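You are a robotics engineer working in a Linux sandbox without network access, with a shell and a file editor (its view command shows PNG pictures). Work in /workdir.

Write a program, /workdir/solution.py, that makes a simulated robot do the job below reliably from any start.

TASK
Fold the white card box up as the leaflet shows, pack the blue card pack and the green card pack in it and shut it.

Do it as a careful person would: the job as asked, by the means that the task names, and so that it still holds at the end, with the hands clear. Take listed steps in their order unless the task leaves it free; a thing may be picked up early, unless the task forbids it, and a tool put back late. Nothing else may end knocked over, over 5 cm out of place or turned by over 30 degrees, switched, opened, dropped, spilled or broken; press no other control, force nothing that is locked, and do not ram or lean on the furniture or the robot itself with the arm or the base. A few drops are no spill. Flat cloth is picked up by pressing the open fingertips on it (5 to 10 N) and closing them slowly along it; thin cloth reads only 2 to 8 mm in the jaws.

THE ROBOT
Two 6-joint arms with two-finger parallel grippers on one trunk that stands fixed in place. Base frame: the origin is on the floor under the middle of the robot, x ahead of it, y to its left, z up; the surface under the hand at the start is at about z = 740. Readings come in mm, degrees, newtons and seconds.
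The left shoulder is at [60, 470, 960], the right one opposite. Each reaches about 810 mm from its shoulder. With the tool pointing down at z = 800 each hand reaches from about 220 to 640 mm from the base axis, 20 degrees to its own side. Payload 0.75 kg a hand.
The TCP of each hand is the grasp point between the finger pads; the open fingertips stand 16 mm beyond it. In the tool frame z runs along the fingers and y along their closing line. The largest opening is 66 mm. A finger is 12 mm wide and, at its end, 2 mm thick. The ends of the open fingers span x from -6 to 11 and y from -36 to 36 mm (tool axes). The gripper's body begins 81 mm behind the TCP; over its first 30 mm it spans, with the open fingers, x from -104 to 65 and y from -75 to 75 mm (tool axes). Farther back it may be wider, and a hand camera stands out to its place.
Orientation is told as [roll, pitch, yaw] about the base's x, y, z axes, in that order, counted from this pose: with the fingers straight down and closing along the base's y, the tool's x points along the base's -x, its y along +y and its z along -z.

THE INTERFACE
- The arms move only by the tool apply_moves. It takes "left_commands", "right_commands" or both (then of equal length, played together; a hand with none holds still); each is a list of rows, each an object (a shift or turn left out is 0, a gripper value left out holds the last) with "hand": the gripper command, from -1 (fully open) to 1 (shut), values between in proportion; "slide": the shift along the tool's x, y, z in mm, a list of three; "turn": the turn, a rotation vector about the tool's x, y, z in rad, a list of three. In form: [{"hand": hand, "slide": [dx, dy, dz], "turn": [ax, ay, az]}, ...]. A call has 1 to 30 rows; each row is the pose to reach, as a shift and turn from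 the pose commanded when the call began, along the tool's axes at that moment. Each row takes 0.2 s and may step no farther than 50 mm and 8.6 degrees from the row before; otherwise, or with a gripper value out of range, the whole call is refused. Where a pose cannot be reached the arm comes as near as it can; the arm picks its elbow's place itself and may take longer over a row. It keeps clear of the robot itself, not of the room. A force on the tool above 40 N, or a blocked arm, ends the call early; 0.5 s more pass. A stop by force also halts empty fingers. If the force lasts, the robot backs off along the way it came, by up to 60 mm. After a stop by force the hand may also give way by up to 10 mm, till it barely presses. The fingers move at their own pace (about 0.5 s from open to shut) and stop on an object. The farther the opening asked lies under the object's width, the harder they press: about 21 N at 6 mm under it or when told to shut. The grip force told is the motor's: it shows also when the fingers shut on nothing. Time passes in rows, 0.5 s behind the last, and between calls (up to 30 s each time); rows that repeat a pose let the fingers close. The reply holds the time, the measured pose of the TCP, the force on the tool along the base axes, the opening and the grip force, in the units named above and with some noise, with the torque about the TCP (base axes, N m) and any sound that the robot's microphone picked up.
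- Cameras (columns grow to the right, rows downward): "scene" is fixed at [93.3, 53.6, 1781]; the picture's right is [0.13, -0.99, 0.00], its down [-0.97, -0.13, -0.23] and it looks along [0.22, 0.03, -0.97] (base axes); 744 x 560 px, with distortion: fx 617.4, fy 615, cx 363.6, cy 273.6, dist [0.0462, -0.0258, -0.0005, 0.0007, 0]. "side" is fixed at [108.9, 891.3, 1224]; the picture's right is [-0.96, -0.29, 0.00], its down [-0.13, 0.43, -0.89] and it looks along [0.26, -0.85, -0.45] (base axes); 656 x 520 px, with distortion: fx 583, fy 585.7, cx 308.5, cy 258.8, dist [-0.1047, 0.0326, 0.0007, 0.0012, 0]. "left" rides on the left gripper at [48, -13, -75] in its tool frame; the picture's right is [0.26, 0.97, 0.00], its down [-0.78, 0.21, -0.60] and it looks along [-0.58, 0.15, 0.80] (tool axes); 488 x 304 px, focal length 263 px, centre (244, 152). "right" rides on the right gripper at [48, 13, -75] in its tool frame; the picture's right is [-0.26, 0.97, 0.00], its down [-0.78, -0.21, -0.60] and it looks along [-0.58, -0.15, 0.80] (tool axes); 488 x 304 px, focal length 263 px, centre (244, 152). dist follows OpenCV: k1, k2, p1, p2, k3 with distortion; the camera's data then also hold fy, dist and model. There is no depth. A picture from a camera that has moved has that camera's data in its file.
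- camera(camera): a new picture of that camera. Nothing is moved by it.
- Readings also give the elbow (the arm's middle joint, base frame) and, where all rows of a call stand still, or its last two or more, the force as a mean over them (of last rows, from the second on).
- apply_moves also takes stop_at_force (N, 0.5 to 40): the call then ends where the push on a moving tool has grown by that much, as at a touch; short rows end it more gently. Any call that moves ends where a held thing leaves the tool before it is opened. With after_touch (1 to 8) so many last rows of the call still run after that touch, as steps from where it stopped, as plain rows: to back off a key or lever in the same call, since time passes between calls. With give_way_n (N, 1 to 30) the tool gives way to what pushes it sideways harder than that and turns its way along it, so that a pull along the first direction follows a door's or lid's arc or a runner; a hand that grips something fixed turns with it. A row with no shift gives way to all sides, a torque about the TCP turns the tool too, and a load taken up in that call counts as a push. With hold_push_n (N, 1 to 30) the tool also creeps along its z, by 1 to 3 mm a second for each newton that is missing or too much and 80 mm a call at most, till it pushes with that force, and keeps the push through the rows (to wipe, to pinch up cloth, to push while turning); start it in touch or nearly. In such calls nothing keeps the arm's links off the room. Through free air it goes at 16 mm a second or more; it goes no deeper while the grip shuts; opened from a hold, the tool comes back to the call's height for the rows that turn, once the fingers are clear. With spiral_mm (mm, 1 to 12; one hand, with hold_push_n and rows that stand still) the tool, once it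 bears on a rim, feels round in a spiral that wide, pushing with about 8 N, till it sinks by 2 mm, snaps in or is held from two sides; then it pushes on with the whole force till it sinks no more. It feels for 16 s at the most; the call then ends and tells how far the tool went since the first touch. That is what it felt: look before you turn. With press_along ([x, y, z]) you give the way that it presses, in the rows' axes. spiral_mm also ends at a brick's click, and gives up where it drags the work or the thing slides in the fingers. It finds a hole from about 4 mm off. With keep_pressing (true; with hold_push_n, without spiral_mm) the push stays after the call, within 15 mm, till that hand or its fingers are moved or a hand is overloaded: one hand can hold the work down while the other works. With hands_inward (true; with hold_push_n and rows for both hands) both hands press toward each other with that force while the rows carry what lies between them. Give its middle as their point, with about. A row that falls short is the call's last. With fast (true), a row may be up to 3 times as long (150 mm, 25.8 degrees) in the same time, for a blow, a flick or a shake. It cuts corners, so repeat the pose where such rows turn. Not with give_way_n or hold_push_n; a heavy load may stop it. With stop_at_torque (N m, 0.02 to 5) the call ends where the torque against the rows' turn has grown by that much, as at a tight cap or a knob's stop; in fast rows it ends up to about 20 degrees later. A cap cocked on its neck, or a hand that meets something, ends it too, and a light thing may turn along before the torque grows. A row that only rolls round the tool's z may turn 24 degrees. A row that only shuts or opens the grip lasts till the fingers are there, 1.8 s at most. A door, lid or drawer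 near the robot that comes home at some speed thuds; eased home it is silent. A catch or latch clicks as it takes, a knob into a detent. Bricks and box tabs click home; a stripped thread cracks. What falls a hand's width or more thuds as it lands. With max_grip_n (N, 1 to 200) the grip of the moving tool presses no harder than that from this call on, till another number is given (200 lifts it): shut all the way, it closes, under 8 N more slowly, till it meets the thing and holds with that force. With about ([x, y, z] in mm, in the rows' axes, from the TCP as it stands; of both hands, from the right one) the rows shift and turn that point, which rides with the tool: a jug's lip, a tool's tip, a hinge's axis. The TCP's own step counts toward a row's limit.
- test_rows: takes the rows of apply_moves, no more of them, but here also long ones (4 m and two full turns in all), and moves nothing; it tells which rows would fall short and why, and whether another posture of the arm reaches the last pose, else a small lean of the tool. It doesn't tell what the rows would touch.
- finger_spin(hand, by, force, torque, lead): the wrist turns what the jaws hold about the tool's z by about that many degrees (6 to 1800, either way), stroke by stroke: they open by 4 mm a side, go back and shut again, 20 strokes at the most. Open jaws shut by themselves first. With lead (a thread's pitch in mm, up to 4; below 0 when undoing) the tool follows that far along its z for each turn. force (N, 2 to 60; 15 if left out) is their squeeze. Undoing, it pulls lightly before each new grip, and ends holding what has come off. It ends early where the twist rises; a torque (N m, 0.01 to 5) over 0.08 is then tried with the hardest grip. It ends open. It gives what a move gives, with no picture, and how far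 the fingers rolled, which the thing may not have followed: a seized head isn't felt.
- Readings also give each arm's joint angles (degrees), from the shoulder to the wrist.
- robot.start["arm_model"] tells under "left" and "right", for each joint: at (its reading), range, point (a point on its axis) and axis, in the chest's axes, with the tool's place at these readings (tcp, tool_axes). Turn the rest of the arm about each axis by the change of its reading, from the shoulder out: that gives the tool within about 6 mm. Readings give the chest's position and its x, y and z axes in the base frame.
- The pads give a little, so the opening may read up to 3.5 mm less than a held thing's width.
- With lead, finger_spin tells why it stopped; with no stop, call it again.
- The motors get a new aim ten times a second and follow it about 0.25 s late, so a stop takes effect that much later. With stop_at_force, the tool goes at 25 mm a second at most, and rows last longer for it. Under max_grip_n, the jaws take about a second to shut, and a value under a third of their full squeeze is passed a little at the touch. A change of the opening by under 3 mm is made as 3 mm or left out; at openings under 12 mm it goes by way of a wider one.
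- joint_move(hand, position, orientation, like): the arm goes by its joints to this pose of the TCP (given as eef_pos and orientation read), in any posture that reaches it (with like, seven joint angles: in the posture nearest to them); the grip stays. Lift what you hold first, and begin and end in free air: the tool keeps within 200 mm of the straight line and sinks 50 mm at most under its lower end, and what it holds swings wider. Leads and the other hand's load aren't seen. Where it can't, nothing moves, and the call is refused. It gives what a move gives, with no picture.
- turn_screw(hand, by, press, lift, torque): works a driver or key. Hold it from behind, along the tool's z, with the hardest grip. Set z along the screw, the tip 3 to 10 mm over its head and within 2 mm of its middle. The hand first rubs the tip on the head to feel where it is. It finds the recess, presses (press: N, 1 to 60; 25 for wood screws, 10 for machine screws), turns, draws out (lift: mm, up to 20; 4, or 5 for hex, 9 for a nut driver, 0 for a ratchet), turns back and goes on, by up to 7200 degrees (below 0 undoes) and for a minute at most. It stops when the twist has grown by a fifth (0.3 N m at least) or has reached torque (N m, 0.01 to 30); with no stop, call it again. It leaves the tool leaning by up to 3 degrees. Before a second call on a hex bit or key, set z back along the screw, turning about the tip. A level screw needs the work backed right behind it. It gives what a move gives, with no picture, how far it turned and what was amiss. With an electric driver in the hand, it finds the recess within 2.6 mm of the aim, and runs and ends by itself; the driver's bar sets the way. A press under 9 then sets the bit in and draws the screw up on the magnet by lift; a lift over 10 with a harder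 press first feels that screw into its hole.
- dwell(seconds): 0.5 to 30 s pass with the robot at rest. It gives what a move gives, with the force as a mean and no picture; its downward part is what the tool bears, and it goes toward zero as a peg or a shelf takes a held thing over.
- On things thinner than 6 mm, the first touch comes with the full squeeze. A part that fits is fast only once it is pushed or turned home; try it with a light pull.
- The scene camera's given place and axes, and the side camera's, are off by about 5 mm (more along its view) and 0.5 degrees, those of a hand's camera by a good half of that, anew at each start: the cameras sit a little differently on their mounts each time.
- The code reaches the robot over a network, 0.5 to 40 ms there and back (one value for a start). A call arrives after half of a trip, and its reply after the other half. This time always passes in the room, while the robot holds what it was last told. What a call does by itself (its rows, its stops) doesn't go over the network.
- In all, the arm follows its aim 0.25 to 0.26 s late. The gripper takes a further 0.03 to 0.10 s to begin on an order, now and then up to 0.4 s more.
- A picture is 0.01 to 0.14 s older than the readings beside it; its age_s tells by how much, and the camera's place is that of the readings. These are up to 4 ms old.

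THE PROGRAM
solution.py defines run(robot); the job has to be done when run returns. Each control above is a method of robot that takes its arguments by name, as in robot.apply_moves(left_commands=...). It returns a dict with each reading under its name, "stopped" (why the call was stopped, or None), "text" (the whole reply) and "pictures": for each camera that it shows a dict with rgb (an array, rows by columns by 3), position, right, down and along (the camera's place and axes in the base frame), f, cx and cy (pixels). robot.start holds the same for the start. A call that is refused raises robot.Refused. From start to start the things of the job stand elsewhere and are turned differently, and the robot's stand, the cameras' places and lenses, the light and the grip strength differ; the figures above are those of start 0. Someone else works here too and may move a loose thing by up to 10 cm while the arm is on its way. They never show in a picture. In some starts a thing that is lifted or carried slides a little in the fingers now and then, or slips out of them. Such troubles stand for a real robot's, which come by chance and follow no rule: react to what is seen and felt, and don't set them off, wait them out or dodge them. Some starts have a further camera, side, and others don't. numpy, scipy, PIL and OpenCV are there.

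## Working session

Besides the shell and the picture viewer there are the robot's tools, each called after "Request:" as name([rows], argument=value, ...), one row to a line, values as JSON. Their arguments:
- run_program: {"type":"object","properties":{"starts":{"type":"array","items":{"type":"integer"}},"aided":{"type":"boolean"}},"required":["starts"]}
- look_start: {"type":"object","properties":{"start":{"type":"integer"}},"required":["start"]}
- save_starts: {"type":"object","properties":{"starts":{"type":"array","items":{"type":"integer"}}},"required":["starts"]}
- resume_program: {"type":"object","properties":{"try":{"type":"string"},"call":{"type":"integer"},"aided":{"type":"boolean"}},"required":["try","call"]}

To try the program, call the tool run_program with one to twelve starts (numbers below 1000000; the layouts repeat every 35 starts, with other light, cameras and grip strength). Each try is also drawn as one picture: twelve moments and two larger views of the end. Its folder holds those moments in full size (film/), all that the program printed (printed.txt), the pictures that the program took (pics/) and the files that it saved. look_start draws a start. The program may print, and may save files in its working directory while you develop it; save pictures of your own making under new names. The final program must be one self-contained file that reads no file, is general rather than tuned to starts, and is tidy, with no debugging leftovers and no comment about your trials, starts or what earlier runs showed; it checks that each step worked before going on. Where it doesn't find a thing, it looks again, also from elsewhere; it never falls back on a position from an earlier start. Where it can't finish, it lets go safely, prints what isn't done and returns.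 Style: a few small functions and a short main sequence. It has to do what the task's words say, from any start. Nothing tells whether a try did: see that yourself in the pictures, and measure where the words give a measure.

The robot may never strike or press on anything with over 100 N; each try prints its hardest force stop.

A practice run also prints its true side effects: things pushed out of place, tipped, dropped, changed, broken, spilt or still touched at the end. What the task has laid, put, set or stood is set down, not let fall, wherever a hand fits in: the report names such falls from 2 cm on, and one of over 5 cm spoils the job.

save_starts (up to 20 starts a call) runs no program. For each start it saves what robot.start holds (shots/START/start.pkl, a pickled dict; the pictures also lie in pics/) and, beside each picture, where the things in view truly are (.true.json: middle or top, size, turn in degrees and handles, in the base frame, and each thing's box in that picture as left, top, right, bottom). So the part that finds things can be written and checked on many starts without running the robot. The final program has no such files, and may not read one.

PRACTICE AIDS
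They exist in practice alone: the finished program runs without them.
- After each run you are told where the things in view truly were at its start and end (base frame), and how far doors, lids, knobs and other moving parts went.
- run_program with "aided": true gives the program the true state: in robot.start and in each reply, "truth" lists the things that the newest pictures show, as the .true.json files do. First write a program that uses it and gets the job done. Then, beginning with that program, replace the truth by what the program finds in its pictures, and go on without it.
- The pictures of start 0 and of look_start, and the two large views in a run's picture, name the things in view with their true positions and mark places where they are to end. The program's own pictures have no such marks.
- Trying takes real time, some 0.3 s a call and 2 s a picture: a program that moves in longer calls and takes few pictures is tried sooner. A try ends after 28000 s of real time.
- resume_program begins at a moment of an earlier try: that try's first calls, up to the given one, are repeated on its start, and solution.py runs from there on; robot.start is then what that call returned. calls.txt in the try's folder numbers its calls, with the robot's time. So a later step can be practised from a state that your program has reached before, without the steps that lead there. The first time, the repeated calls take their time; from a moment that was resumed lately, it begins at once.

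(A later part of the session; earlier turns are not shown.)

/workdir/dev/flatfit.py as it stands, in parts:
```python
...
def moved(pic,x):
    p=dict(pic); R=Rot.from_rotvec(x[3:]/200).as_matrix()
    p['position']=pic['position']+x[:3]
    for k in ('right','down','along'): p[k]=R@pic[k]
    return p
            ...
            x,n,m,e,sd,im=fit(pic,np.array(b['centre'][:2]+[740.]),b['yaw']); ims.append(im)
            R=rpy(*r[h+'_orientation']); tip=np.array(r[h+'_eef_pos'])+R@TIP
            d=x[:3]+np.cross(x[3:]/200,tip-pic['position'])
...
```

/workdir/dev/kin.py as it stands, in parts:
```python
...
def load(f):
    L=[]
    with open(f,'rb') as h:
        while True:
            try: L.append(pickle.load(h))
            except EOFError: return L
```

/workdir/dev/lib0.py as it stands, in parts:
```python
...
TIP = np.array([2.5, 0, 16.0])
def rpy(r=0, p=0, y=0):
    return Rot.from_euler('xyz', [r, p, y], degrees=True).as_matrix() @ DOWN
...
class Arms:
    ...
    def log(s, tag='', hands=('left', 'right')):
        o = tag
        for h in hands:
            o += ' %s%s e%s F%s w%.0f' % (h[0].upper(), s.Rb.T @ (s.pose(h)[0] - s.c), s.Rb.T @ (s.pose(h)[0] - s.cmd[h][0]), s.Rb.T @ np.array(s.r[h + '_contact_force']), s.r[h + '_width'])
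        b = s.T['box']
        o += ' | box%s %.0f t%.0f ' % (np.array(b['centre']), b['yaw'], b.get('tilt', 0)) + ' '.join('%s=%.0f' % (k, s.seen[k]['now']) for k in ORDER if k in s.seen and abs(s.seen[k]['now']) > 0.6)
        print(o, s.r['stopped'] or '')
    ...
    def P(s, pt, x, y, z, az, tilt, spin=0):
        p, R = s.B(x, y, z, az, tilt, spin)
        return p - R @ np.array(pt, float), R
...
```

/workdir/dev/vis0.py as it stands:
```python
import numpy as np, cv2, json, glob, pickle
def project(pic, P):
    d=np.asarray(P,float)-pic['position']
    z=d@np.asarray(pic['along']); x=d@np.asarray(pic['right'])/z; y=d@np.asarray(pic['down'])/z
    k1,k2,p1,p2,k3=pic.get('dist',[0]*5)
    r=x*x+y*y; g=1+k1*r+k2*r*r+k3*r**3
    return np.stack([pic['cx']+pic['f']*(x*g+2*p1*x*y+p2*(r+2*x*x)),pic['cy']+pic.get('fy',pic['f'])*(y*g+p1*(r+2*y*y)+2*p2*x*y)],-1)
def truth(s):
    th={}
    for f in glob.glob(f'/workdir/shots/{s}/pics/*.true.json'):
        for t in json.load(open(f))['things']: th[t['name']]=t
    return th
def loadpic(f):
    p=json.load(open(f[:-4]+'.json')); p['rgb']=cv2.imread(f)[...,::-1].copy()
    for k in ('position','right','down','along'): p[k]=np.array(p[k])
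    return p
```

View /workdir/tmp/m.png

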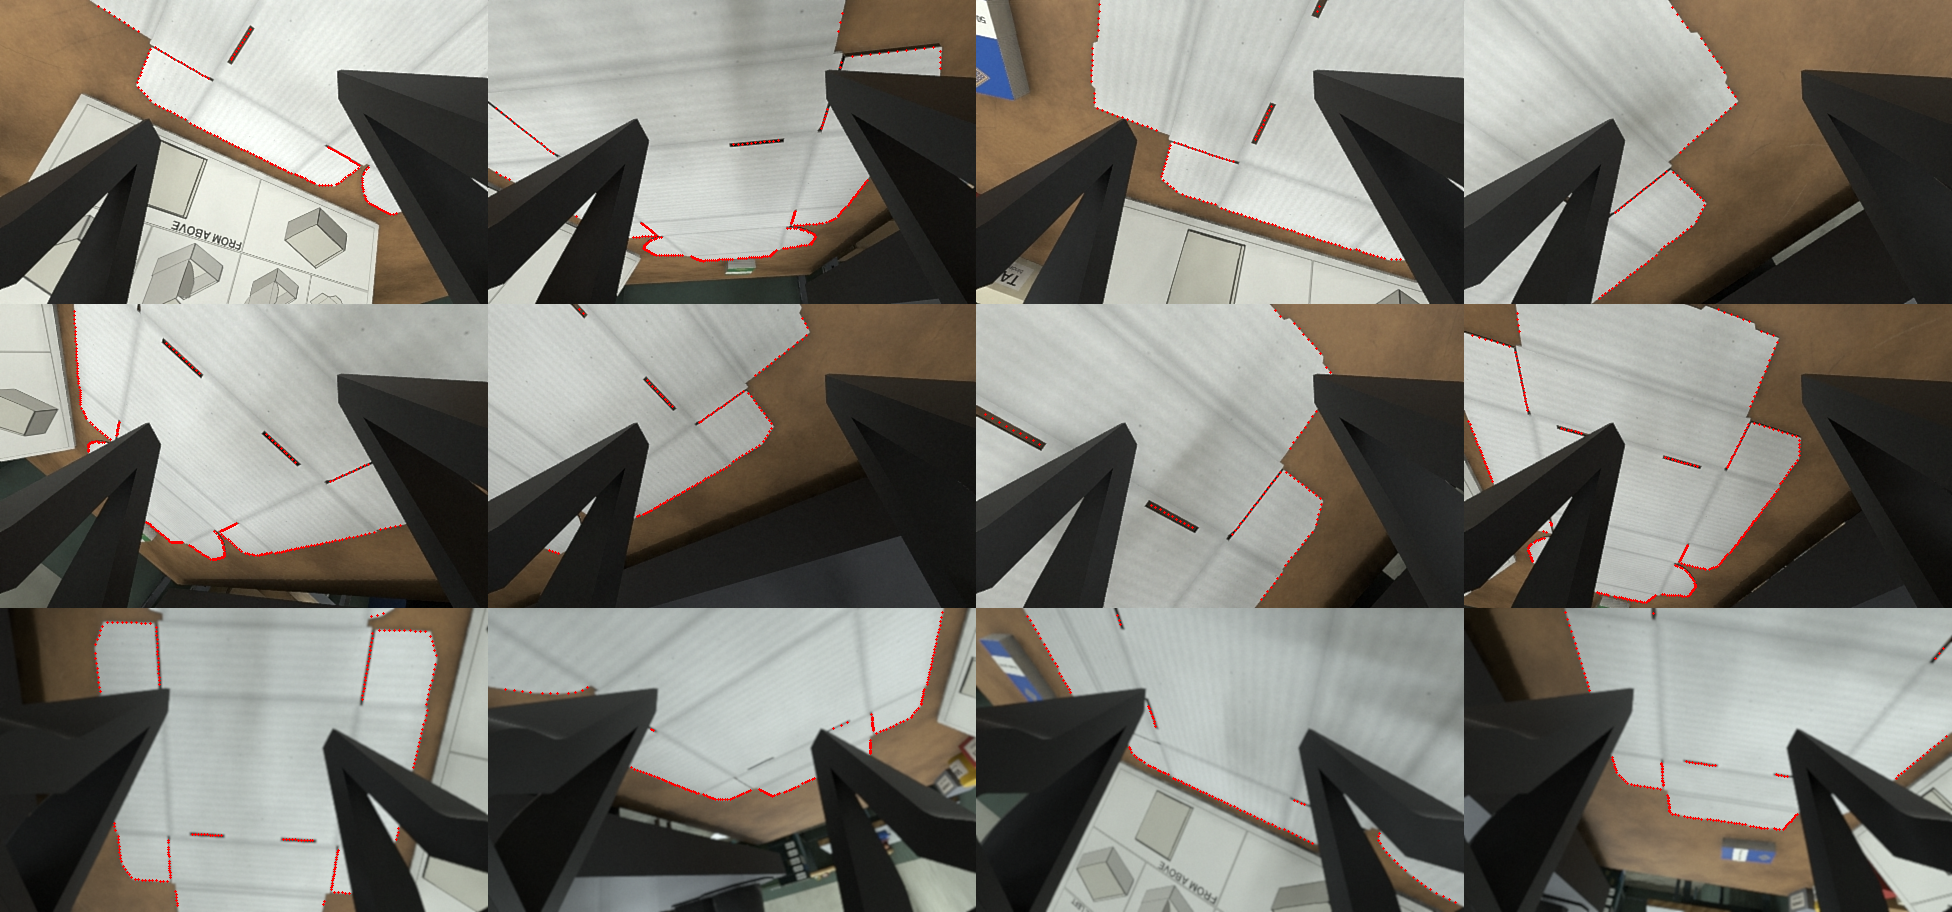

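```bash
cd /workdir; cat > dev/calfit.py <<'E'
import sys; sys.path.insert(0,'dev')
from flatfit import *
np.set_printoptions(precision=2,suppress=True,linewidth=200)
ALL=pickle.load(open('tmp/idall.pkl','rb'))
def skew(v): return np.array([[0,-v[2],v[1]],[v[2],0,-v[0]],[-v[1],v[0],0]])
for s in ALL:
    am=pickle.load(open(f'shots/{s}/start.pkl','rb'))['arm_model']
    for hand in ('right','left'):
        K=Kin(am[hand]); A=[];Y=[];W=[]
        for h,r,q,d,w,n,sd in ALL[s]:
            if h!=hand: continue
            p,R,J=K.fk(q,TIP); P=K.P
            tau=J.T@np.r_[np.array(r[h+'_mean force'])/1000,r[h+'_moment']]
            J=J*np.array([1,1,1,200,200,200])[:,None]*np.pi/180
            # gravity torque
            ms=[(0.8,(P[1]+P[2])/2,1),(0.8,P[2]*.7+P[4]*.3,2),(0.3,P[4],3),(0.7,p-R@[20,0,120],5)]
            g=np.array([sum(m*9.81e-3*(-np.cross(J[3:,j]/200*180/np.pi,c-P[j])[2]) for m,c,k in ms if k>=j) for j in range(6)])
            cam=np.zeros((6,6)); cam[:3,:3]=R; cam[3:,3:]=R
            box=np.zeros((6,3)); box[0,0]=box[1,1]=1; box[5,2]=1; box[:3,2]=np.cross([0,0,1/200],p-[370,50,740])
            A.append(np.c_[J,cam,box,J*g,J*np.tanh(g/0.05),J*tau]); Y.append(np.r_[d,w*200]); W.append(np.ones(6)/(0.3+sd.max()*.5))
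        A=np.array(A);Y=np.array(Y);W=np.array(W)
        for name,pr in (('off',[0]*18),('flex',[.3]*6+[0]*12),('play',[.3]*6+[.3]*6+[0]*6),('tau',[.3]*6+[0]*6+[.3]*6)):
            pr=np.array([3]*6+[3]*3+[1]*3+[.5,.5,1.2]+pr)+1e-6
            M=np.r_[(A*W[...,None]).reshape(-1,len(pr)),np.diag(1/pr)]
            x=np.linalg.lstsq(M,np.r_[(Y*W).ravel(),0*pr],rcond=None)[0]
            e=Y-A@x
            print(s,hand,name,'wrms',np.sqrt((e**2*W**2).sum(0)/(W**2).sum(0)),*({'off':['q',x[:6],'cam',x[6:12]],'flex':[x[:6],x[15:21]],'play':[x[15:21],x[21:27]],'tau':[x[27:]]}[name]))
E
python3 dev/calfit.py
```

```text
14 right off wrms [0.57 0.63 0.43 0.6  0.37 0.32] q [ 1.19  0.73 -0.18 -3.92 -0.83  1.65] cam [-3.89 -0.38  7.02 -0.47  0.87  0.05]
14 right flex wrms [0.51 0.68 0.37 0.56 0.35 0.31] [ 1.2   1.22 -0.73 -3.94 -0.88  1.66] [-0.   -0.06  0.17 -0.1   0.06  0.02]
14 right play wrms [0.48 0.66 0.37 0.58 0.39 0.28] [ 0.   -0.06  0.16 -0.03  0.03  0.  ] [ 0.    0.01 -0.01 -0.06  0.    0.07]
14 right tau wrms [0.5  0.68 0.34 0.57 0.34 0.31] [-0.06  0.01 -0.02 -0.01  0.02 -0.02]
14 left off wrms [0.67 0.79 0.82 0.58 0.6  0.59] q [-1.3  -0.11  0.04  2.31  1.58 -0.13] cam [ 3.34 -3.28 -2.54  1.01  0.3   0.01]
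14 left flex wrms [0.63 0.8  0.82 0.56 0.55 0.6 ] [-1.33  0.2   0.1   2.34  1.62 -0.2 ] [-0.   -0.04 -0.04  0.03  0.13 -0.  ]
14 left play wrms [0.63 0.8  0.82 0.57 0.55 0.59] [ 0.   -0.04 -0.05  0.02  0.07 -0.  ] [ 0.    0.    0.    0.02  0.03 -0.01]
14 left tau wrms [0.64 0.79 0.81 0.56 0.53 0.58] [-0.04 -0.01 -0.02 -0.06 -0.04 -0.03]
32 right off wrms [0.83 0.76 0.59 0.39 0.45 0.59] q [ 0.36 -0.74  1.    1.84 -3.93 -1.13] cam [-2.83  0.02  3.42  0.94  0.55 -0.04]
32 right flex wrms [0.76 0.74 0.53 0.44 0.44 0.51] [ 0.38 -1.25  0.86  1.83 -3.95 -1.01] [-0.    0.06  0.08  0.34 -0.03  0.06]
32 right play wrms [0.73 0.74 0.54 0.49 0.43 0.43] [0.   0.06 0.06 0.17 0.05 0.01] [ 0.   -0.01  0.01  0.11 -0.04  0.14]
32 right tau wrms [0.75 0.66 0.52 0.49 0.39 0.5 ] [-0.03 -0.03 -0.    0.04  0.13 -0.02]
32 left off wrms [0.72 0.66 0.72 0.44 0.53 0.66] q [ 0.05 -0.87  0.8   1.99 -1.7   1.62] cam [ 1.93 -0.89  0.06  0.31 -0.37 -0.05]
32 left flex wrms [0.67 0.67 0.64 0.48 0.49 0.58] [ 0.08 -1.37  0.92  1.97 -1.72  1.76] [-0.    0.05 -0.01  0.34  0.04 -0.02]
32 left play wrms [0.66 0.66 0.63 0.54 0.47 0.46] [ 0.    0.06 -0.01  0.14  0.05 -0.01] [ 0.   -0.01  0.01  0.17  0.01 -0.09]
32 left tau wrms [0.56 0.59 0.65 0.48 0.49 0.64] [ 0.26 -0.03 -0.04  0.06  0.04 -0.  ]
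33 right off wrms [0.35 0.59 0.36 0.75 0.38 0.4 ] q [ 0.3   0.45 -0.23 -1.4   0.19  2.5 ] cam [-0.3   3.04 -0.14 -0.5   1.73  0.08]
33 right flex wrms [0.36 0.58 0.34 0.69 0.37 0.41] [ 0.29  0.59 -0.09 -1.38  0.2   2.46] [ 0.   -0.02 -0.05  0.02  0.19  0.03]
33 right play wrms [0.33 0.58 0.34 0.68 0.4  0.39] [-0.   -0.02 -0.07  0.03  0.11  0.01] [ 0.    0.01 -0.   -0.02  0.04  0.08]
33 right tau wrms [0.35 0.58 0.3  0.7  0.37 0.41] [-0.08 -0.03 -0.04 -0.03  0.04 -0.  ]
33 left off wrms [0.5  0.51 0.42 0.47 0.35 0.5 ] q [-0.18  0.02 -0.12  0.4   0.34 -1.07] cam [ 2.2   2.78  1.62  0.28 -0.4   0.03]
33 left flex wrms [0.48 0.52 0.42 0.43 0.31 0.5 ] [-0.2   0.21 -0.04  0.42  0.38 -1.12] [-0.   -0.02 -0.04  0.08  0.08  0.  ]
33 left play wrms [0.48 0.53 0.42 0.42 0.31 0.49] [-0.   -0.02 -0.05  0.08  0.03  0.  ] [ 0.    0.   -0.    0.    0.02  0.  ]
33 left tau wrms [0.45 0.51 0.43 0.42 0.31 0.49] [ 0.01 -0.02 -0.02 -0.07 -0.03 -0.03]
```

```bash
cd /workdir; python3 - <<'E'
import sys; sys.path.insert(0,'dev')
from flatfit import *
def rect(f,p,R,ax):
    pic=loadpic(f)
    u,z=np.meshgrid(np.arange(-150,100,1/3),np.arange(-210,40,1/3))
    P=p+u[...,None]*R[:,ax]+z[...,None]*R[:,2]
    uv=project(pic,P).astype(np.float32)
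    im=cv2.remap(pic['rgb'],uv[...,0],uv[...,1],cv2.INTER_CUBIC)[...,::-1]
    im=(255*(im/255.)**0.55).astype(np.uint8).copy()
    for a in range(-140,100,20): cv2.line(im,((a+150)*3,0),((a+150)*3,750),(0,160,0) if a else (0,0,255)); cv2.putText(im,str(a),((a+150)*3,10),0,0.4,(0,255,255))
    for a in range(-200,40,20): cv2.line(im,(0,(a+210)*3),(750,(a+210)*3),(0,160,0) if a else (0,0,255)); cv2.putText(im,str(a),(0,(a+210)*3),0,0.4,(0,255,255))
    return im
d='runs/003_start0/pics/'
a=rect(d+'013_left.png',np.array([327.8,-34.4,880.4]),rpy(-.9,.6,.5),0)
b=rect(d+'016_left.png',np.array([328.5,-32.1,880.2]),rpy(.6,.7,90.1),1)
ims=[]
for h in ('left','right'):
    m=np.median([cv2.imread(f'shots/{s}/pics/000_{h}.png') for s in range(35)],0).astype(np.uint8)
    ims.append(cv2.resize((255*(m/255.)**0.55).astype(np.uint8),(750,467)))
cv2.imwrite('tmp/m.png',np.vstack([np.hstack([a,b]),np.hstack(ims)]))
st=pickle.load(open('shots/0/start.pkl','rb'))
np.set_printoptions(precision=2)
for h in ('left','right'):
    R=rpy(*st[h+'_orientation']); p=np.array(st[h+'_eef_pos']); pic=st['pictures'][h]
    print(R.T@(pic['position']-p), project(pic,p+np.array([[6,33,16],[-6,33,16],[6,-33,16],[-6,-33,16]])@R.T)*750/488)
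E
```

```text
[ 46.8  -13.09 -75.18] [[507.39 182.16]
 [487.9  219.33]
 [246.79 118.14]
 [243.25 163.45]]
[ 48.02  12.   -75.08] [[507.93 122.75]
 [511.1  167.54]
 [248.04 185.98]
 [267.08 222.8 ]]
```

View /workdir/tmp/m.png

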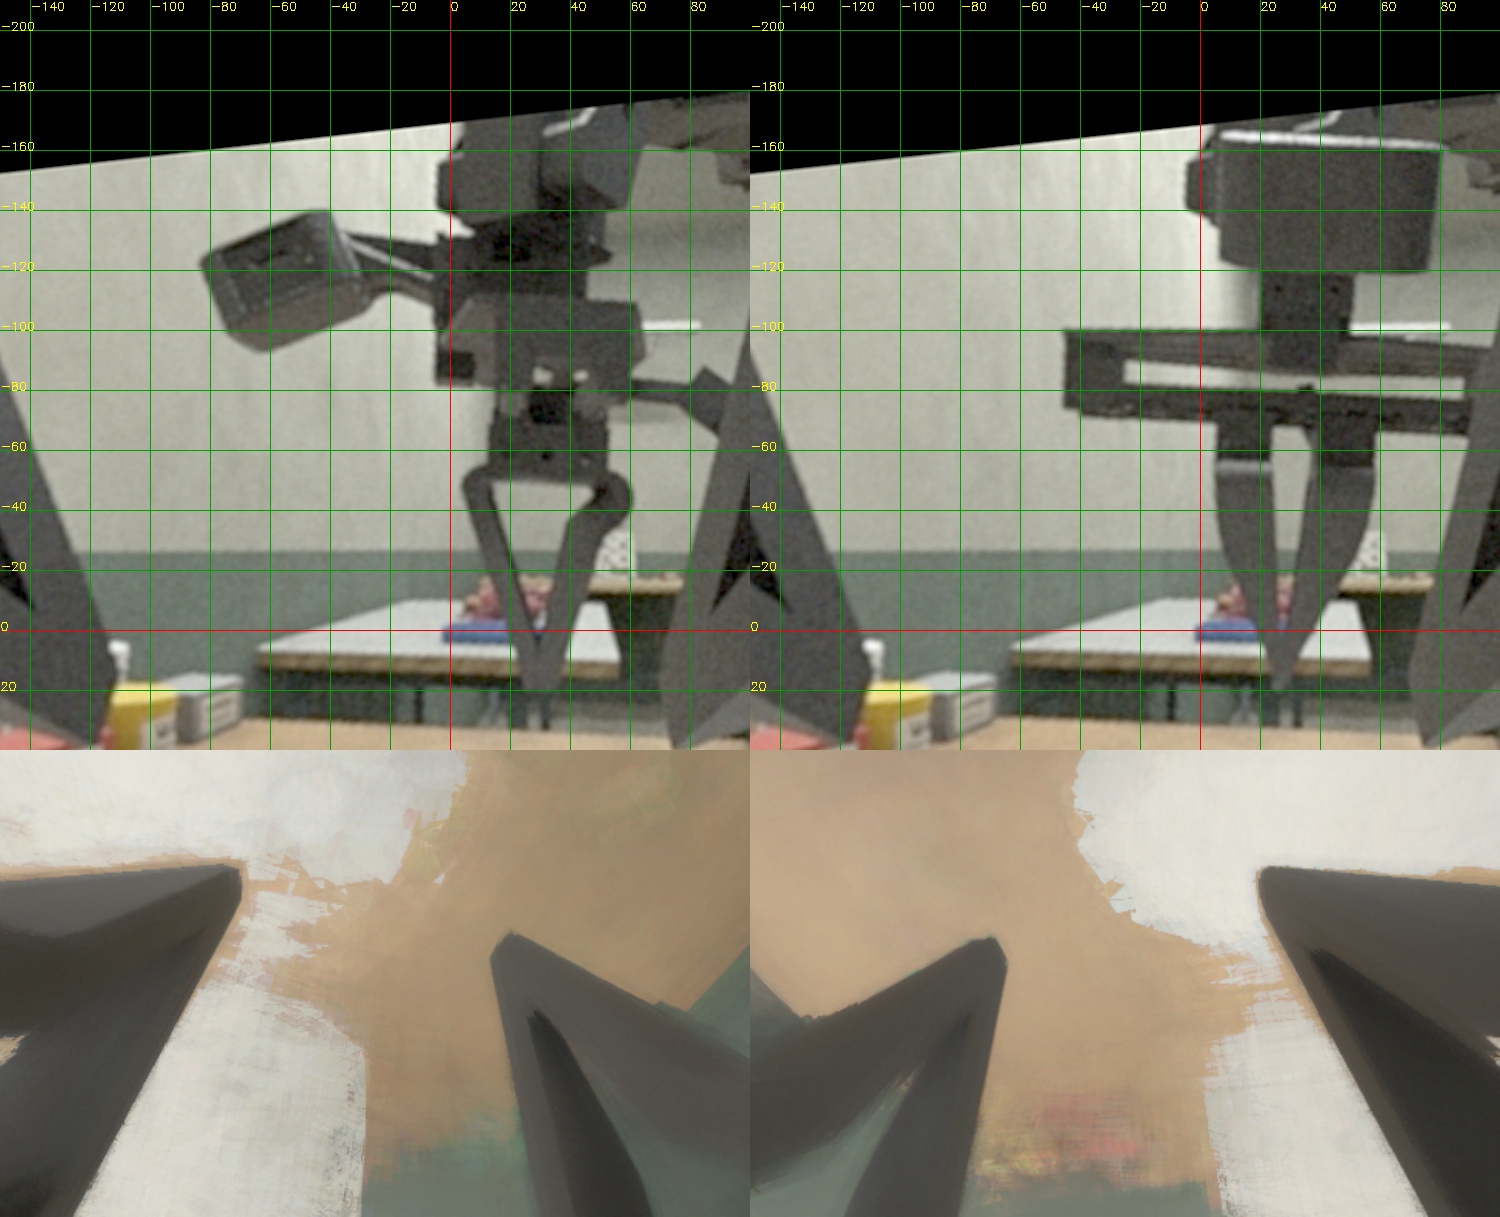

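```bash
cd /workdir; cat > dev/fingerfit.py <<'E'
import sys; sys.path.insert(0,'dev')
from flatfit import *
np.set_printoptions(precision=2,suppress=True,linewidth=200)
views=[]
def local(pic,r,h):
    R=rpy(*r[h+'_orientation']); p=dict(pic); p['position']=R.T@(pic['position']-r[h+'_eef_pos'])
    for k in ('right','down','along'): p[k]=R.T@pic[k]
    return p
for s in range(35):
    st=pickle.load(open(f'shots/{s}/start.pkl','rb'))
    for h in ('left','right'): views.append((h,local(st['pictures'][h],st,h),s))
print(np.mean([v[1]['position'] for v in views[::2]],0),np.std([v[1]['position'] for v in views[::2]],axis=0),np.std([v[1]['along'] for v in views[::2]],axis=0)*57)
def lines(g):
    L=[((g[0]+1.5,33,16),(g[1]-1.5,33,16),5),((g[1],33+g[6],16),(g[2],g[3],-10),12),((g[0],33,16),(g[4],g[5],-10),12)]
    P=np.concatenate([np.linspace(a,b,n+2)[(1 if n==5 else 2):(-1 if n==5 else None)] for a,b,n in L]); T=np.concatenate([[np.subtract(b,a)/10*sg]*n for (a,b,n),sg in zip(L,(1,1,-1))])
    return np.r_[P,P*[1,-1,1]],np.r_[T,-T*[1,-1,1]]
g=np.array([-1.5,7.5,17,44,-11,35,1.]); X=np.zeros((len(views),6))
for i,(h,pic,s) in enumerate(views): X[i,:3]=np.array([48,13 if h=='right' else -13,-75])-pic['position']
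for rng in (10,6,3,3):
    obs=[]; P,T=lines(g)
    for (h,pic,s),x in zip(views,X):
        p=moved(pic,x); uv=project(p,P); t=project(p,P+T)-uv; n=np.c_[t[:,1],-t[:,0]]; n/=np.linalg.norm(n,axis=1)[:,None]
        b=cv2.GaussianBlur(pic['rgb'][...,0].astype(np.float32),(0,0),0.8); ss=np.arange(-rng,rng,.1)
        S=lambda o: map_coordinates(b,(uv[:,None]+n[:,None]*(ss+o)[None,:,None]-.5).transpose(2,0,1)[::-1],order=1)
        G=S(1)-S(-1); obs.append((uv+n*ss[G.argmax(1)][:,None],n*(G.max(1)>18)[:,None]))
    def f(i,g,x): return np.r_[((project(moved(views[i][1],x),lines(g)[0])-obs[i][0])*obs[i][1]).sum(1),x/[3,3,3,.8,.8,.8]]
    for it in range(3):
        H=np.diag([.01,.01,.01,.01,.01,.01,.01]); bb=np.zeros(7)
        for i in range(len(views)):
            X[i]=least_squares(lambda x:f(i,g,x),X[i],loss='soft_l1').x
            r=f(i,g,X[i]); w=(1+r*r)**-.25
            Jg=np.array([(f(i,g+e*.01,X[i])-r)*100*w for e in np.eye(7)]).T; Jx=np.array([(f(i,g,X[i]+e*.01)-r)*100*w for e in np.eye(6)]).T
            Jg=Jg-Jx@np.linalg.lstsq(Jx,Jg,rcond=None)[0]; H+=Jg.T@Jg; bb+=Jg.T@(r*w)
        g=g-np.linalg.solve(H,bb)
    print(g,np.median([np.abs(f(i,g,X[i])[:-6]).mean() for i in range(70)]),np.mean([o[1].any(1).mean() for o in obs]))
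for k in (0,1):
    pos=np.array([v[1]['position']+x[:3] for v,x in zip(views,X)])[k::2]
    print(X[k::2].mean(0),X[k::2].std(0),'true pos',pos.mean(0),pos.std(0))
for s in (14,32,33): print(s,X[2*s+1],X[2*s])
E
python3 dev/fingerfit.py
```

```text
[ 46.97 -12.86 -75.29] [0.17 0.16 0.25] [0.04 0.05 0.03]
[ -2.41   6.37   9.5   82.04 -12.    35.67  14.39] 0.44528338181372096 0.9061576354679802
[ -2.29  -1.39   4.71 119.08 -11.03  35.28  44.58] 0.25956971392976674 0.644088669950739
[ -2.13  -4.43   8.11 119.72 -11.36  35.51  47.39] 0.07075529707212064 0.4258620689655172
[ -2.1   -5.09   6.16 126.6  -11.13  35.42  56.97] 0.08027075386638172 0.43645320197044324
[ 1.04  0.43 -1.08  0.04  0.01 -0.11] [2.61 1.78 2.8  0.19 0.05 0.28] true pos [ 48.01 -12.43 -76.37] [2.55 1.75 2.84]
[-0.98  0.44  0.28 -0.03 -0.01  0.08] [2.42 1.75 2.03 0.14 0.07 0.36] true pos [ 47.24  12.56 -74.78] [2.42 1.73 2.05]
14 [-4.57 -0.29  5.36 -0.04 -0.03  0.04] [ 3.76 -2.9  -1.09  0.7   0.14 -0.77]
32 [-3.53  0.03  2.17  0.11 -0.08 -0.01] [ 1.17 -0.58 -5.88  0.17 -0.01 -0.67]
33 [-0.7   3.66 -0.36 -0.52  0.02  1.8 ] [ 2.11  3.19 -0.33 -0.05  0.05 -0.07]
```

```bash
cd /workdir; python3 - <<'E'
s=open('dev/fingerfit.py').read()
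s=s.replace("X[i,:3]=np.array([48,13 if h=='right' else -13,-75])-pic['position']","pass").replace("for rng in (10,6,3,3):","g0=g.copy(); H0=np.diag([1,1,.1,.5,.1,.5,5.])*5\nfor rng in (22,12,8,5,3,3):")
s=s.replace("H=np.diag([.01,.01,.01,.01,.01,.01,.01]); bb=np.zeros(7)","H=H0.copy(); bb=H0@(g-g0)")
s=s.replace("G=S(1)-S(-1);","G=60*np.log((S(1)+25)/(S(-1)+25));").replace("for it in range(3)","for it in range(2)")
s=s.replace("views.append((h,local(st['pictures'][h],st,h),s))","views.append((h,local(st['pictures'][h],st,h),s))")
open('dev/fingerfit.py','w').write(s)
E
python3 dev/fingerfit.py
```

```text
[ 46.97 -12.86 -75.29] [0.17 0.16 0.25] [0.04 0.05 0.03]
[ -1.86   8.03  13.48  45.74 -10.55  35.18   1.11] 0.42115033971209265 0.975615763546798
[ -1.82   7.95  13.34  45.05 -10.57  35.24   1.15] 0.20401082390436548 0.9948275862068966
[ -1.82   7.95  13.32  45.12 -10.62  35.27   1.18] 0.20140431654438068 0.9955665024630542
[ -1.82   7.94  13.32  45.14 -10.62  35.27   1.18] 0.201830119582522 0.9950738916256159
[ -1.82   7.95  13.31  45.19 -10.65  35.28   1.16] 0.19503972029012 0.9933497536945812
[ -1.81   7.94  13.31  45.19 -10.66  35.28   1.16] 0.19953367308781994 0.9935960591133005
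[ 1.25  0.55  0.49  0.08  0.03 -0.18] [2.53 1.72 2.67 0.27 0.11 0.59] true pos [ 48.22 -12.31 -74.8 ] [2.48 1.69 2.64]
[-0.79  0.4   2.   -0.21  0.    0.51] [2.26 1.68 2.74 0.27 0.14 0.55] true pos [ 47.43  12.53 -73.06] [2.27 1.66 2.74]
14 [-4.22 -0.22  8.52 -0.52  0.07  1.21] [ 3.78 -2.6  -2.2   0.17 -0.07  0.28]
32 [-3.41 -0.08  3.39  0.17 -0.12 -0.13] [ 1.76 -0.22 -2.79  0.37 -0.03 -0.44]
33 [-0.51  3.19  1.05 -0.75  0.07  1.07] [ 2.36  3.3   0.87  0.21 -0.2  -0.25]
```

```bash
cd /workdir; mkdir -p src; cat > src/a_core.py <<'E'
"""Fold up the mailer box, put both card packs in it and shut it."""
import cv2
import numpy as np
from scipy.ndimage import map_coordinates
from scipy.optimize import least_squares
from scipy.spatial.transform import Rotation

TABLE_Z = 740.0
TIP = np.array([3.0, 0.0, 16.0])  # middle of the fingertips, from the TCP in tool axes
OPEN = 66.0
JOINT_STIFFNESS = np.array([55, 280, 230, 25, 90, 12]) * 1e3  # N mm per radian
JOINT_SAG = np.radians([0, 0.3, -0.4, 0, 1.2, 0])
JOINT_DRAG = np.radians([0, 0.6, 0.45, 0, 0, 0])  # how far friction keeps a joint behind its aim


class Failed(Exception):
    """A step could not be done."""


# ---------------------------------------------------------------- poses

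def pose(position=(0, 0, 0), rotation=np.eye(3)):
    result = np.eye(4)
    result[:3, :3], result[:3, 3] = rotation, position
    return result


def rotation(axes, *degrees):
    return Rotation.from_euler(axes, degrees if len(axes) > 1 else degrees[0], degrees=True).as_matrix()


def turn_of(matrix):
    return cv2.Rodrigues(np.ascontiguousarray(matrix[:3, :3]))[0].ravel()


def turned(vector):
    return cv2.Rodrigues(np.array(vector, float))[0]


def apply(frame, points):
    return np.asarray(points, float) @ frame[:3, :3].T + frame[:3, 3]


def on_table(x, y, yaw):
    return pose((x, y, TABLE_Z), rotation("z", yaw))


def tool(x, y, z, heading, tilt=0.0, spin=0.0, finger=0.0):
    """Fingertip pose: tilted from straight down so as to point toward heading, then spun.

    At spin 0 the fingers close across the heading. finger is the working point's place on the closing line.
    """
    axes = rotation("ZYZ", heading, -tilt, spin) @ np.diag([-1.0, 1.0, -1.0])
    return pose((x, y, z), axes) @ pose((0, -finger, 0))


def between(a, b, share):
    turn = turn_of(a[:3, :3].T @ b[:3, :3])
    return pose(a[:3, 3] + share * (b[:3, 3] - a[:3, 3]), a[:3, :3] @ turned(share * turn))


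# ---------------------------------------------------------------- arms

class Arm:
    """One arm's kinematics. True joint angles are the read ones plus `zero`."""

    def __init__(self, name, start):
        model = start["arm_model"][name]
        self.name = name
        self.used = [i for i, axis in enumerate(model["axis"]) if any(axis)]
        self.at = np.radians(model["at"])[self.used]
        self.limits = np.radians(model["range"])[self.used].T
        self.points = np.add(model["point"], start["chest position"])[self.used]
        self.axes = np.array(model["axis"])[self.used]
        tool_axes = Rotation.from_matrix(np.transpose(model["tool_axes"])).as_matrix()
        self.home = pose(np.add(model["tcp"], start["chest position"]), tool_axes) @ pose(TIP)
        self.zero = np.zeros(6)
        self.read(start)
        self.restart()

    def forward(self, joints):
        """The fingertip pose and its Jacobian."""
        frame, points, axes = np.eye(4), [], []
        for point, axis, angle in zip(self.points, self.axes, joints - self.at):
            points.append(apply(frame, point))
            axes.append(frame[:3, :3] @ axis)
            turn = turned(axis * angle)
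            frame = frame @ pose(point - turn @ point, turn)
        frame = frame @ self.home
        return frame, np.hstack([np.cross(axes, frame[:3, 3] - points), axes]).T

    def inverse(self, goal, joints):
        weight = np.array([1, 1, 1, 100, 100, 100])
        for _ in range(60):
            frame, jacobian = self.forward(joints)
            error = weight * np.r_[goal[:3, 3] - frame[:3, 3], turn_of(goal[:3, :3] @ frame[:3, :3].T)]
            if np.abs(error).max() < 0.02:
                break
            jacobian = jacobian * weight[:, None]
            step = np.linalg.solve(jacobian.T @ jacobian + (4 + error @ error) * np.eye(6), jacobian.T @ error)
            joints = np.clip(joints + step, *self.limits)
        return joints

    def read(self, reply):
        axes = rotation("xyz", *reply[self.name + "_orientation"]) @ np.diag([-1.0, 1.0, -1.0])
        self.told = pose(reply[self.name + "_eef_pos"], axes) @ pose(TIP)
        self.joints = self.inverse(self.told, np.radians(reply[self.name + "_joint angles"])[self.used])
        self.width = reply[self.name + "_width"]
        self.force = np.array(reply.get(self.name + "_mean force", reply[self.name + "_contact_force"]))

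    @property
    def pose(self):
        return self.forward(self.joints + self.zero)[0]

    def restart(self):
        """Take the place where the arm stands as its goal and as what it was last told."""
        self.goal, self.goal_joints = self.pose, self.joints + self.zero
        self.command = self.forward(self.joints - JOINT_SAG)[0]
        self.drag, self.trim, self.push = np.zeros(6), np.zeros(6), np.zeros(3)

    def command_for(self, goal, push):
        """What to ask of the soft joints so that the fingertips come to goal and press with push."""
        joints = self.inverse(goal, self.goal_joints)
        self.drag = np.clip(self.drag + 3 * (joints - self.goal_joints), -JOINT_DRAG, JOINT_DRAG)
        self.goal, self.goal_joints, self.push = goal, joints, push
        load = self.forward(joints)[1][:3].T @ push / JOINT_STIFFNESS
        return self.forward(joints - self.zero - JOINT_SAG + self.drag + self.trim + load)[0]


class Rig:
    """Both arms and the cameras. Goals are true fingertip poses in the base frame."""

    def __init__(self, robot):
        self.robot = robot
        self.left, self.right = self.arms = Arm("left", robot.start), Arm("right", robot.start)
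        self.mounts = {name: np.zeros(6) for name in robot.start["pictures"]}
        self.fixed_cameras = [name for name in ("scene", "side") if name in self.mounts]

    def look(self, name):
        picture = self.robot.camera(camera=name)["pictures"][name]
        return View(picture, name, getattr(self, name, None), self.mounts[name])

    def move(self, paths, speed=150.0, widths=None, pushes=None, rest=1, **options):
        """Lead each arm through its list of goals, all in step. Tells whether the move ran to its end."""
        widths, pushes = widths or {}, pushes or {}
        paths = {arm: np.reshape(path, (-1, 4, 4)) for arm, path in paths.items()}
        legs = max([len(path) for path in paths.values()], default=1)
        paths = {arm: [arm.goal, *paths.get(arm, [arm.goal] * legs)] for arm in {*paths, *widths, *pushes}}
        steps = {arm: [] for arm in paths}
        for leg in range(legs):
            spans = [np.linalg.inv(path[leg]) @ path[leg + 1] for path in paths.values()]
            count = 1 + int(max(max(np.linalg.norm(span[:3, 3]) / (0.2 * speed),
                                    np.linalg.norm(turn_of(span)) / 0.11) for span in spans))
            for arm, path in paths.items():
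                steps[arm] += [between(path[leg], path[leg + 1], (i + 1) / count) for i in range(count)]
        commands = {}
        for arm, goals in steps.items():
            ramp = np.linspace(arm.push, pushes.get(arm, arm.push), len(goals) + 1)[1:]
            commands[arm] = [arm.command_for(goal, push) for goal, push in zip(goals, ramp)]
            commands[arm] += commands[arm][-1:] * rest
        return all(self.send({arm: rows[first:first + 30] for arm, rows in commands.items()}, widths, options)
                   for first in range(0, len(commands[arm]), 30))

    def send(self, commands, widths, options):
        rows = {}
        for arm, poses in commands.items():
            grip = {"hand": 1 - 2 * widths[arm] / OPEN} if arm in widths else {}
            spans = [pose(TIP) @ np.linalg.inv(arm.command) @ command @ pose(-TIP) for command in poses]
            rows[arm.name + "_commands"] = [
                {"slide": span[:3, 3].tolist(), "turn": Rotation.from_matrix(span[:3, :3]).as_rotvec().tolist(), **grip}
                for span in spans]
        reply = self.robot.apply_moves(**rows, **options)
        for arm in self.arms:
            arm.read(reply)
        for arm, poses in commands.items():
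            arm.command = poses[-1]
            if reply["stopped"]:
                arm.restart()
        return not reply["stopped"]

    def settle(self, *arms, within=1.0):
        """In free air, take out what is left between the fingertips and their goals."""
        for _ in range(4):
            astray = [arm for arm in arms if np.linalg.norm((arm.goal - arm.pose)[:3, 3]) > within]
            if not astray:
                return
            for arm in astray:
                arm.trim = np.clip(arm.trim + arm.goal_joints - arm.joints - arm.zero, -0.04, 0.04)
            self.move({arm: arm.goal for arm in astray})
E
cat > src/b_vision.py <<'E'


# ---------------------------------------------------------------- the box
# Box frame: origin under the middle of the floor, y toward the lid, x toward the far side, z up.

CARD = 2.7


def mirrored(half):
    return half + [(-x, y) for x, y in reversed(half)]


def box_panels():
    """name: (parent, a point on the crease, the crease's axis, outline as it lies flat)"""
    panels = {
        "floor": (None, (0, 0), (0, 0), mirrored([(86.4, -74.1), (86.4, 74.1)])),
        "front": ("floor", (0, -74.1), (-1, 0), mirrored([(87.7, -132.1), (87.7, -74.1)])),
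        "rim": ("front", (0, -132.1), (-1, 0), mirrored([(83.4, -138.9), (83.4, -132.1)])),
        "inner": ("rim", (0, -138.9), (-1, 0), mirrored(
            [(29.5, -194.3), (33, -197.3), (62.5, -197.3), (66, -194.3), (81, -194.3), (83.4, -138.9)])),
        "back": ("floor", (0, 74.1), (1, 0), mirrored([(86.4, 74.1), (86.4, 132.1)])),
        "lid": ("back", (0, 132.1), (1, 0), mirrored([(82, 132.1), (82, 270.1)])),
        "flap": ("lid", (0, 270.1), (1, 0), mirrored([(76.5, 270.1), (65, 319.3)])),
    }
    wall = np.array([(86.4, -70.6), (144.4, -70.6), (144.4, 70.6), (86.4, 70.6)])
    ear = np.array([(89.5, 70.6), (142.3, 70.6), (142.3, 110), (131.5, 130), (89.5, 130)])
    wing = np.array([(82, 139), (91, 140.5), (100, 146), (110, 156.5), (121.5, 173.5), (131, 192.5),
                     (131, 243), (82, 262.5)])
    for name, side in (("far", 1), ("near", -1)):
        panels[name + " side"] = ("floor", (86.4 * side, 0), (0, -side), (wall * (side, 1))[::side])
        panels[name + " wing"] = ("lid", (82 * side, 0), (0, -side), (wing * (side, 1))[::side])
        for word, end in (("back", 1), ("front", -1)):
            panels[f"{name} {word} ear"] = (name + " side", (0, 70.6 * end), (end, 0), (ear * (side, end))[::side * end])
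    return panels


PANELS = box_panels()


def inside(outline, points):
    """Which of the 2-D points lie within the outline."""
    a = np.asarray(outline, float)
    b = np.roll(a, -1, axis=0)
    x, y = points[..., 0, None], points[..., 1, None]
    crossing = a[:, 0] + (y - a[:, 1]) * (b[:, 0] - a[:, 0]) / (b[:, 1] - a[:, 1] + 1e-9)
    return (((a[:, 1] > y) != (b[:, 1] > y)) & (x < crossing)).sum(-1) % 2 == 1


def on_blank(points):
    return np.any([inside(panel[3], points) for panel in PANELS.values()], axis=0)


def cut_edges(outline):
    """Points along a panel's cut edges, and the outward direction at each."""
    points, outward = [], []
    for a, b in zip(np.array(outline), np.roll(outline, -1, axis=0)):
        length = np.linalg.norm(b - a)
        along = (b - a) / length
        for distance in np.arange(4, length - 3, 4):
            points.append(a + distance * along)
            outward.append((along[1], -along[0]))
    points, outward = np.pad(points, ((0, 0), (0, 1))), np.pad(outward, ((0, 0), (0, 1)))
    cut = ~on_blank(points + 0.5 * outward)
    return points[cut], outward[cut]


def flat_marks():
    """What shows of the flat blank: its rim, and the slits and slots as dark lines."""
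    points, outward = map(np.concatenate, zip(*[cut_edges(panel[3]) for panel in PANELS.values()]))
    rim = ~on_blank(points + 5 * outward)
    lines = [(side * x, -67, 0, 0, 1, 0) for side in (1, -1) for x in range(32, 64, 3)]
    lines += [(side * x, end * y, 0, 1, 0, 0) for side in (1, -1) for x, end in ((88.6, -1), (88, 1))
              for y in range(77, 128, 3)]
    marks = np.r_[np.c_[points, outward][rim], lines]
    return marks[:, :3] + (0, 0, CARD), marks[:, 3:], np.arange(len(marks)) >= rim.sum()


def finger_marks():
    """Points on the open fingertips' outline as a hand camera sees it, and the outline's direction there."""
    lines = [((-3.3, 33, 0), (3.4, 33, 0), 1, np.linspace(0.15, 0.85, 5)),
             ((4.9, 34.2, 0), (10.3, 45.2, -26), 1, np.linspace(0.15, 1, 12)),
             ((-4.8, 33, 0), (-13.7, 35.3, -26), -1, np.linspace(0.15, 1, 12))]
    points = np.array([a + share * np.subtract(b, a) for a, b, _, shares in lines for share in shares])
    along = np.array([np.subtract(b, a) * sign / 10 for a, b, sign, shares in lines for _ in shares])
    return np.r_[points, points * (1, -1, 1)], np.r_[along, along * (-1, 1, -1)]


# ---------------------------------------------------------------- pictures

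class View:
    """A picture with the true place of its camera."""

    def __init__(self, picture, name, arm, mount):
        self.name, self.arm = name, arm
        self.rgb = cv2.GaussianBlur(np.asarray(picture["rgb"], np.float32), (0, 0), 0.8)
        self.focal = np.array([picture["f"], picture.get("fy", picture["f"])])
        self.centre = np.array([picture["cx"], picture["cy"]]) - 0.5
        self.distortion = picture.get("dist", np.zeros(5))
        self.given = pose(picture["position"], np.transpose([picture[key] for key in ("right", "down", "along")]))
        if arm:
            self.joints, self.given = arm.joints, np.linalg.inv(arm.told) @ self.given
        self.place(mount, arm.zero if arm else None)

    def place(self, mount, zero):
        self.carrier = self.arm.forward(self.joints + zero)[0] if self.arm else np.eye(4)
        self.frame = self.carrier @ self.given @ pose(mount[:3], turned(mount[3:]))

    def project(self, points):
        local = (points - self.frame[:3, 3]) @ self.frame[:3, :3]
        x, y = np.moveaxis(np.clip(local[..., :2] / np.maximum(local[..., 2:], 1e-3), -3, 3), -1, 0)
        k1, k2, p1, p2, k3 = self.distortion
        r = np.minimum(x * x + y * y, 1.2)
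        gain = 1 + r * (k1 + r * (k2 + r * k3))
        return self.centre + self.focal * np.stack([x * gain + 2 * p1 * x * y + p2 * (r + 2 * x * x),
                                                    y * gain + 2 * p2 * x * y + p1 * (r + 2 * y * y)], -1)

    def across(self, points, along):
        """Where points on an edge show, and the unit direction across that edge in the picture."""
        pixels = self.project(points)
        normals = (self.project(points + along) - pixels)[:, ::-1] * (1, -1)
        return pixels, normals / (np.linalg.norm(normals, axis=1, keepdims=True) + 1e-9)

    def from_above(self, image, xs, ys, z):
        """The image laid on a level grid: rows go with xs, columns with ys."""
        grid = np.stack(np.meshgrid(xs, ys, [z], indexing="ij"), -1)[:, :, 0]
        return cv2.remap(image, self.project(grid).astype(np.float32), None, cv2.INTER_LINEAR)

    def robot_mask(self):
        red = self.rgb[..., 0]
        dark = np.uint8((red < 0.4 * np.percentile(red, 95)) & (red < 1.6 * self.rgb[..., 2] + 15))
        return cv2.dilate(cv2.morphologyEx(dark, cv2.MORPH_OPEN, np.ones((9, 9))), np.ones((7, 7)))

    def card_or_table(self):
        """+1 where the picture shows white card, -1 where it shows the wooden table, 0 elsewhere."""
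        red, green, blue = np.moveaxis(self.rgb + 4, -1, 0)
        tint = np.log(red / blue)
        lit = red > 0.3 * np.percentile(red, 95)
        card = np.median(tint[blue >= np.percentile(blue, 95)])
        white = (np.abs(tint - card) < 0.3) & (blue > 0.45 * np.percentile(blue, 97))
        return np.float32(white) - np.float32(lit & (tint > card + 0.35) & (red > green))


def sample(image, pixels, outside=np.nan):
    return map_coordinates(image, [pixels[..., 1], pixels[..., 0]], np.float32, order=1, cval=outside)


def find_blank(views):
    """The flat blank's rough place (x, y, yaw), by matching its shape on the table."""
    xs, ys, span = np.arange(-240, 1000, 4.0), np.arange(-640, 860, 4.0), np.arange(-360, 361, 4.0)
    seen = np.mean([view.from_above(view.card_or_table(), xs, ys, TABLE_Z + CARD) for view in views], axis=0)
    shape = np.float32(on_blank(np.stack(np.meshgrid(span, span, indexing="ij"), -1)))
    shape = 2 * shape - cv2.dilate(shape, np.ones((11, 11))) - 0.8 * cv2.erode(shape, np.ones((11, 11)))
    best = (0.0, None)
    for yaw in range(-180, 180, 2):
        template = cv2.warpAffine(shape, cv2.getRotationMatrix2D((90, 90), yaw, 1), shape.shape)
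        _, score, _, (column, row) = cv2.minMaxLoc(cv2.matchTemplate(seen, template, cv2.TM_CCORR))
        if score > best[0]:
            best = (score, np.array([xs[row + 90], ys[column + 90], yaw], float))
    return best[1] if best[0] > 0.2 * np.abs(shape).sum() else None


def match_blank(view, place, reach):
    """Pair marks of the flat blank with the edges near them: (box points, pixels, normals)."""
    points, outward, is_line = FLAT_MARKS
    frame = on_table(*place)
    world, outward = apply(frame, points), outward @ frame[:3, :3].T
    pixels, normals = view.across(world, np.cross(outward, (0, 0, 1)))
    shifts = np.arange(-reach, reach + 0.1, 0.25)
    wide = 1.5 + 2.5 * np.abs(np.sum((view.project(world + outward) - pixels) * normals, 1, keepdims=True))
    blue = view.rgb[..., 2] / np.percentile(view.rgb[..., 2], 95)

    def level(offset, image=blue):
        return sample(image, pixels[:, None] + normals[:, None] * (shifts + offset)[..., None])

    line = np.minimum(level(-wide), level(wide)) - (level(-wide / 3) + level(0 * wide) + level(wide / 3)) / 3
    score = np.where(is_line[:, None], line, level(-np.ones((1, 1))) - level(np.ones((1, 1))))
    score = np.nan_to_num(score) * (level(0 * wide, view.robot_mask()) == 0)
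    found = score.max(1) > 0.12
    return points[found], (pixels + normals * shifts[score.argmax(1), None])[found], normals[found]


def match_fingers(view, reach):
    """Pair the open fingertips' outline with the edges near it: (tool points, pixels, normals)."""
    points, along = finger_marks()
    pixels, normals = view.across(apply(view.carrier, points), along @ view.carrier[:3, :3].T)
    shifts = np.arange(-reach, reach, 0.1)
    spots = pixels[:, None] + normals[:, None] * shifts[:, None]
    red = np.sqrt(view.rgb[..., 0] + 10)
    score = np.nan_to_num(sample(red, spots + normals[:, None]) - sample(red, spots - normals[:, None]))
    score *= sample(red, spots - 3 * normals[:, None]) < 0.65 * red.max()
    found = score.max(1) > 1
    return points[found], (pixels + normals * shifts[score.argmax(1), None])[found], normals[found]


def misfit(view, frame, match):
    points, pixels, normals = match
    return np.sum((view.project(apply(frame, points)) - pixels) * normals, axis=1)


def fit_blank(views, place):
    """Refine the flat blank's place with the cameras taken as they are."""
    for reach in (10, 5, 3):
        matches = [match_blank(view, place, reach) for view in views]
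        place = least_squares(
            lambda x: np.concatenate([misfit(v, on_table(*x), m) for v, m in zip(views, matches)] + [(x - place) / 50]),
            place, loss="cauchy", f_scale=reach / 4).x
    return place


def fit_rig(rig, views, place):
    """Fit joint zeros, camera mounts and the blank's place to views of the flat blank.

    Gives that place and the share of the marks that agree in the worst hand view.
    """
    names = list(rig.mounts)
    spread = np.array([[0.03, 0.02, 0.02, 0.05, 0.05, 0.05]] * 2 + [
        [6, 6, 10, 0.01, 0.01, 0.01] if name in rig.fixed_cameras else [3, 3, 3, 0.005, 0.005, 0.005] for name in names])

    def install(x):
        values = x[3:].reshape(-1, 6) * spread
        rig.left.zero, rig.right.zero = values[:2]
        rig.mounts = dict(zip(names, values[2:]))
        for view in views:
            view.place(rig.mounts[view.name], view.arm and view.arm.zero)
        return place + x[:3]

    def errors(x):
        frame = on_table(*install(x))
        parts = [misfit(view, frame, match) for view, match in zip(views, blank)]
        parts += [misfit(view, view.carrier, match) for view, match in fingers]
        parts = np.concatenate(parts)
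        return np.r_[np.sign(parts) * np.sqrt(np.log1p((parts * 6 / reach) ** 2)), x[:3] / 10, 2 * x[3:]]

    x = np.zeros(3 + spread.size)
    for reach in (45, 35, 25, 18, 12, 7, 4, 3):
        now = install(x)
        blank = [match_blank(view, now, reach if view.arm else min(reach, 10)) for view in views]
        fingers = [(view, match_fingers(view, min(reach, 22))) for view in views if view.arm]
        x = least_squares(errors, x, max_nfev=8).x
    frame = on_table(*install(x))
    agree = [np.sum(np.abs(misfit(v, frame, m)) < 1.5) / (len(m[0]) + 10) for v, m in zip(views, blank) if v.arm]
    for arm in rig.arms:
        arm.goal_joints = arm.goal_joints + arm.zero
        arm.goal = arm.forward(arm.goal_joints)[0]
    return install(x), min(agree)


FLAT_MARKS = flat_marks()
E
cat > dev/test_find.py <<'E'
import sys,pickle,time; sys.path.insert(0,'dev')
from vis0 import truth
exec(open('src/a_core.py').read()+open('src/b_vision.py').read())
np.set_printoptions(precision=1,suppress=True,linewidth=200)
class R: pass
E=[]
for s in range(35):
    st=pickle.load(open(f'shots/{s}/start.pkl','rb')); b=truth(s)['white card box']; t=np.array(b['centre'][:2]+[b['yaw']])
    v=[View(st['pictures'][n],n,None,np.zeros(6)) for n in ('scene',)]
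    p=find_blank(v)
    if p is None: print(s,'none'); continue
    E.append(np.r_[p-t,fit_blank(v,p)-t])
print(np.std(E,0),np.abs(E).max(0))
for s in (14,32,33):
    out,T,am=pickle.load(open(f'runs/006_start{s}/id.pkl','rb'))
    r=R(); r.start=pickle.load(open(f'shots/{s}/start.pkl','rb')); rig=Rig(r); views=[]
    for h,rep,pic in [out[i] for i in (0,1,7,10,12,14)]:
        a=getattr(rig,h); a.read(rep); views.append(View(pic,h,a,np.zeros(6)))
    v=View(r.start['pictures']['scene'],'scene',None,np.zeros(6)); t0=time.time()
    print(fit_rig(rig,views+[v],fit_blank([v],find_blank([v]))),truth(s)['white card box']['centre'],np.degrees(rig.right.zero),views[0].given[:3,:3]@rig.mounts['right'][:3],rig.mounts['scene'],time.time()-t0)
E
python3 dev/test_find.py
```

```text
[7.  7.9 0.7 6.9 7.9 0.4] [18.  19.   2.  17.9 17.7  0.9]
(array([373.7,  47.5,   3.7]), np.float64(0.9037433155080213)) [373.0, 50.0, 741.0] [ 1.   0.3  0.4 -3.7 -1.   1.7] [-4.7 -0.6  7.9] [-4.   0.3  6.4 -0.   0.   0. ] 9.37068486213684
(array([353.3,  45.5,   3. ]), np.float64(0.9242424242424242)) [345.0, 41.0, 741.0] [ 0.   0.4 -0.7  1.8 -3.5 -1.4] [-3.7  0.2  2.6] [-1.7 -2.  -5.   0.  -0.  -0. ] 9.7366783618927
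(array([393.9,  65.1,  10. ]), np.float64(0.9226519337016574)) [396.0, 67.0, 741.0] [ 0.3  0.   0.4 -1.4  0.   2.2] [-1.1  3.5  0.4] [ 1.7  0.1  3.2 -0.  -0.   0. ] 9.819545030593872
```

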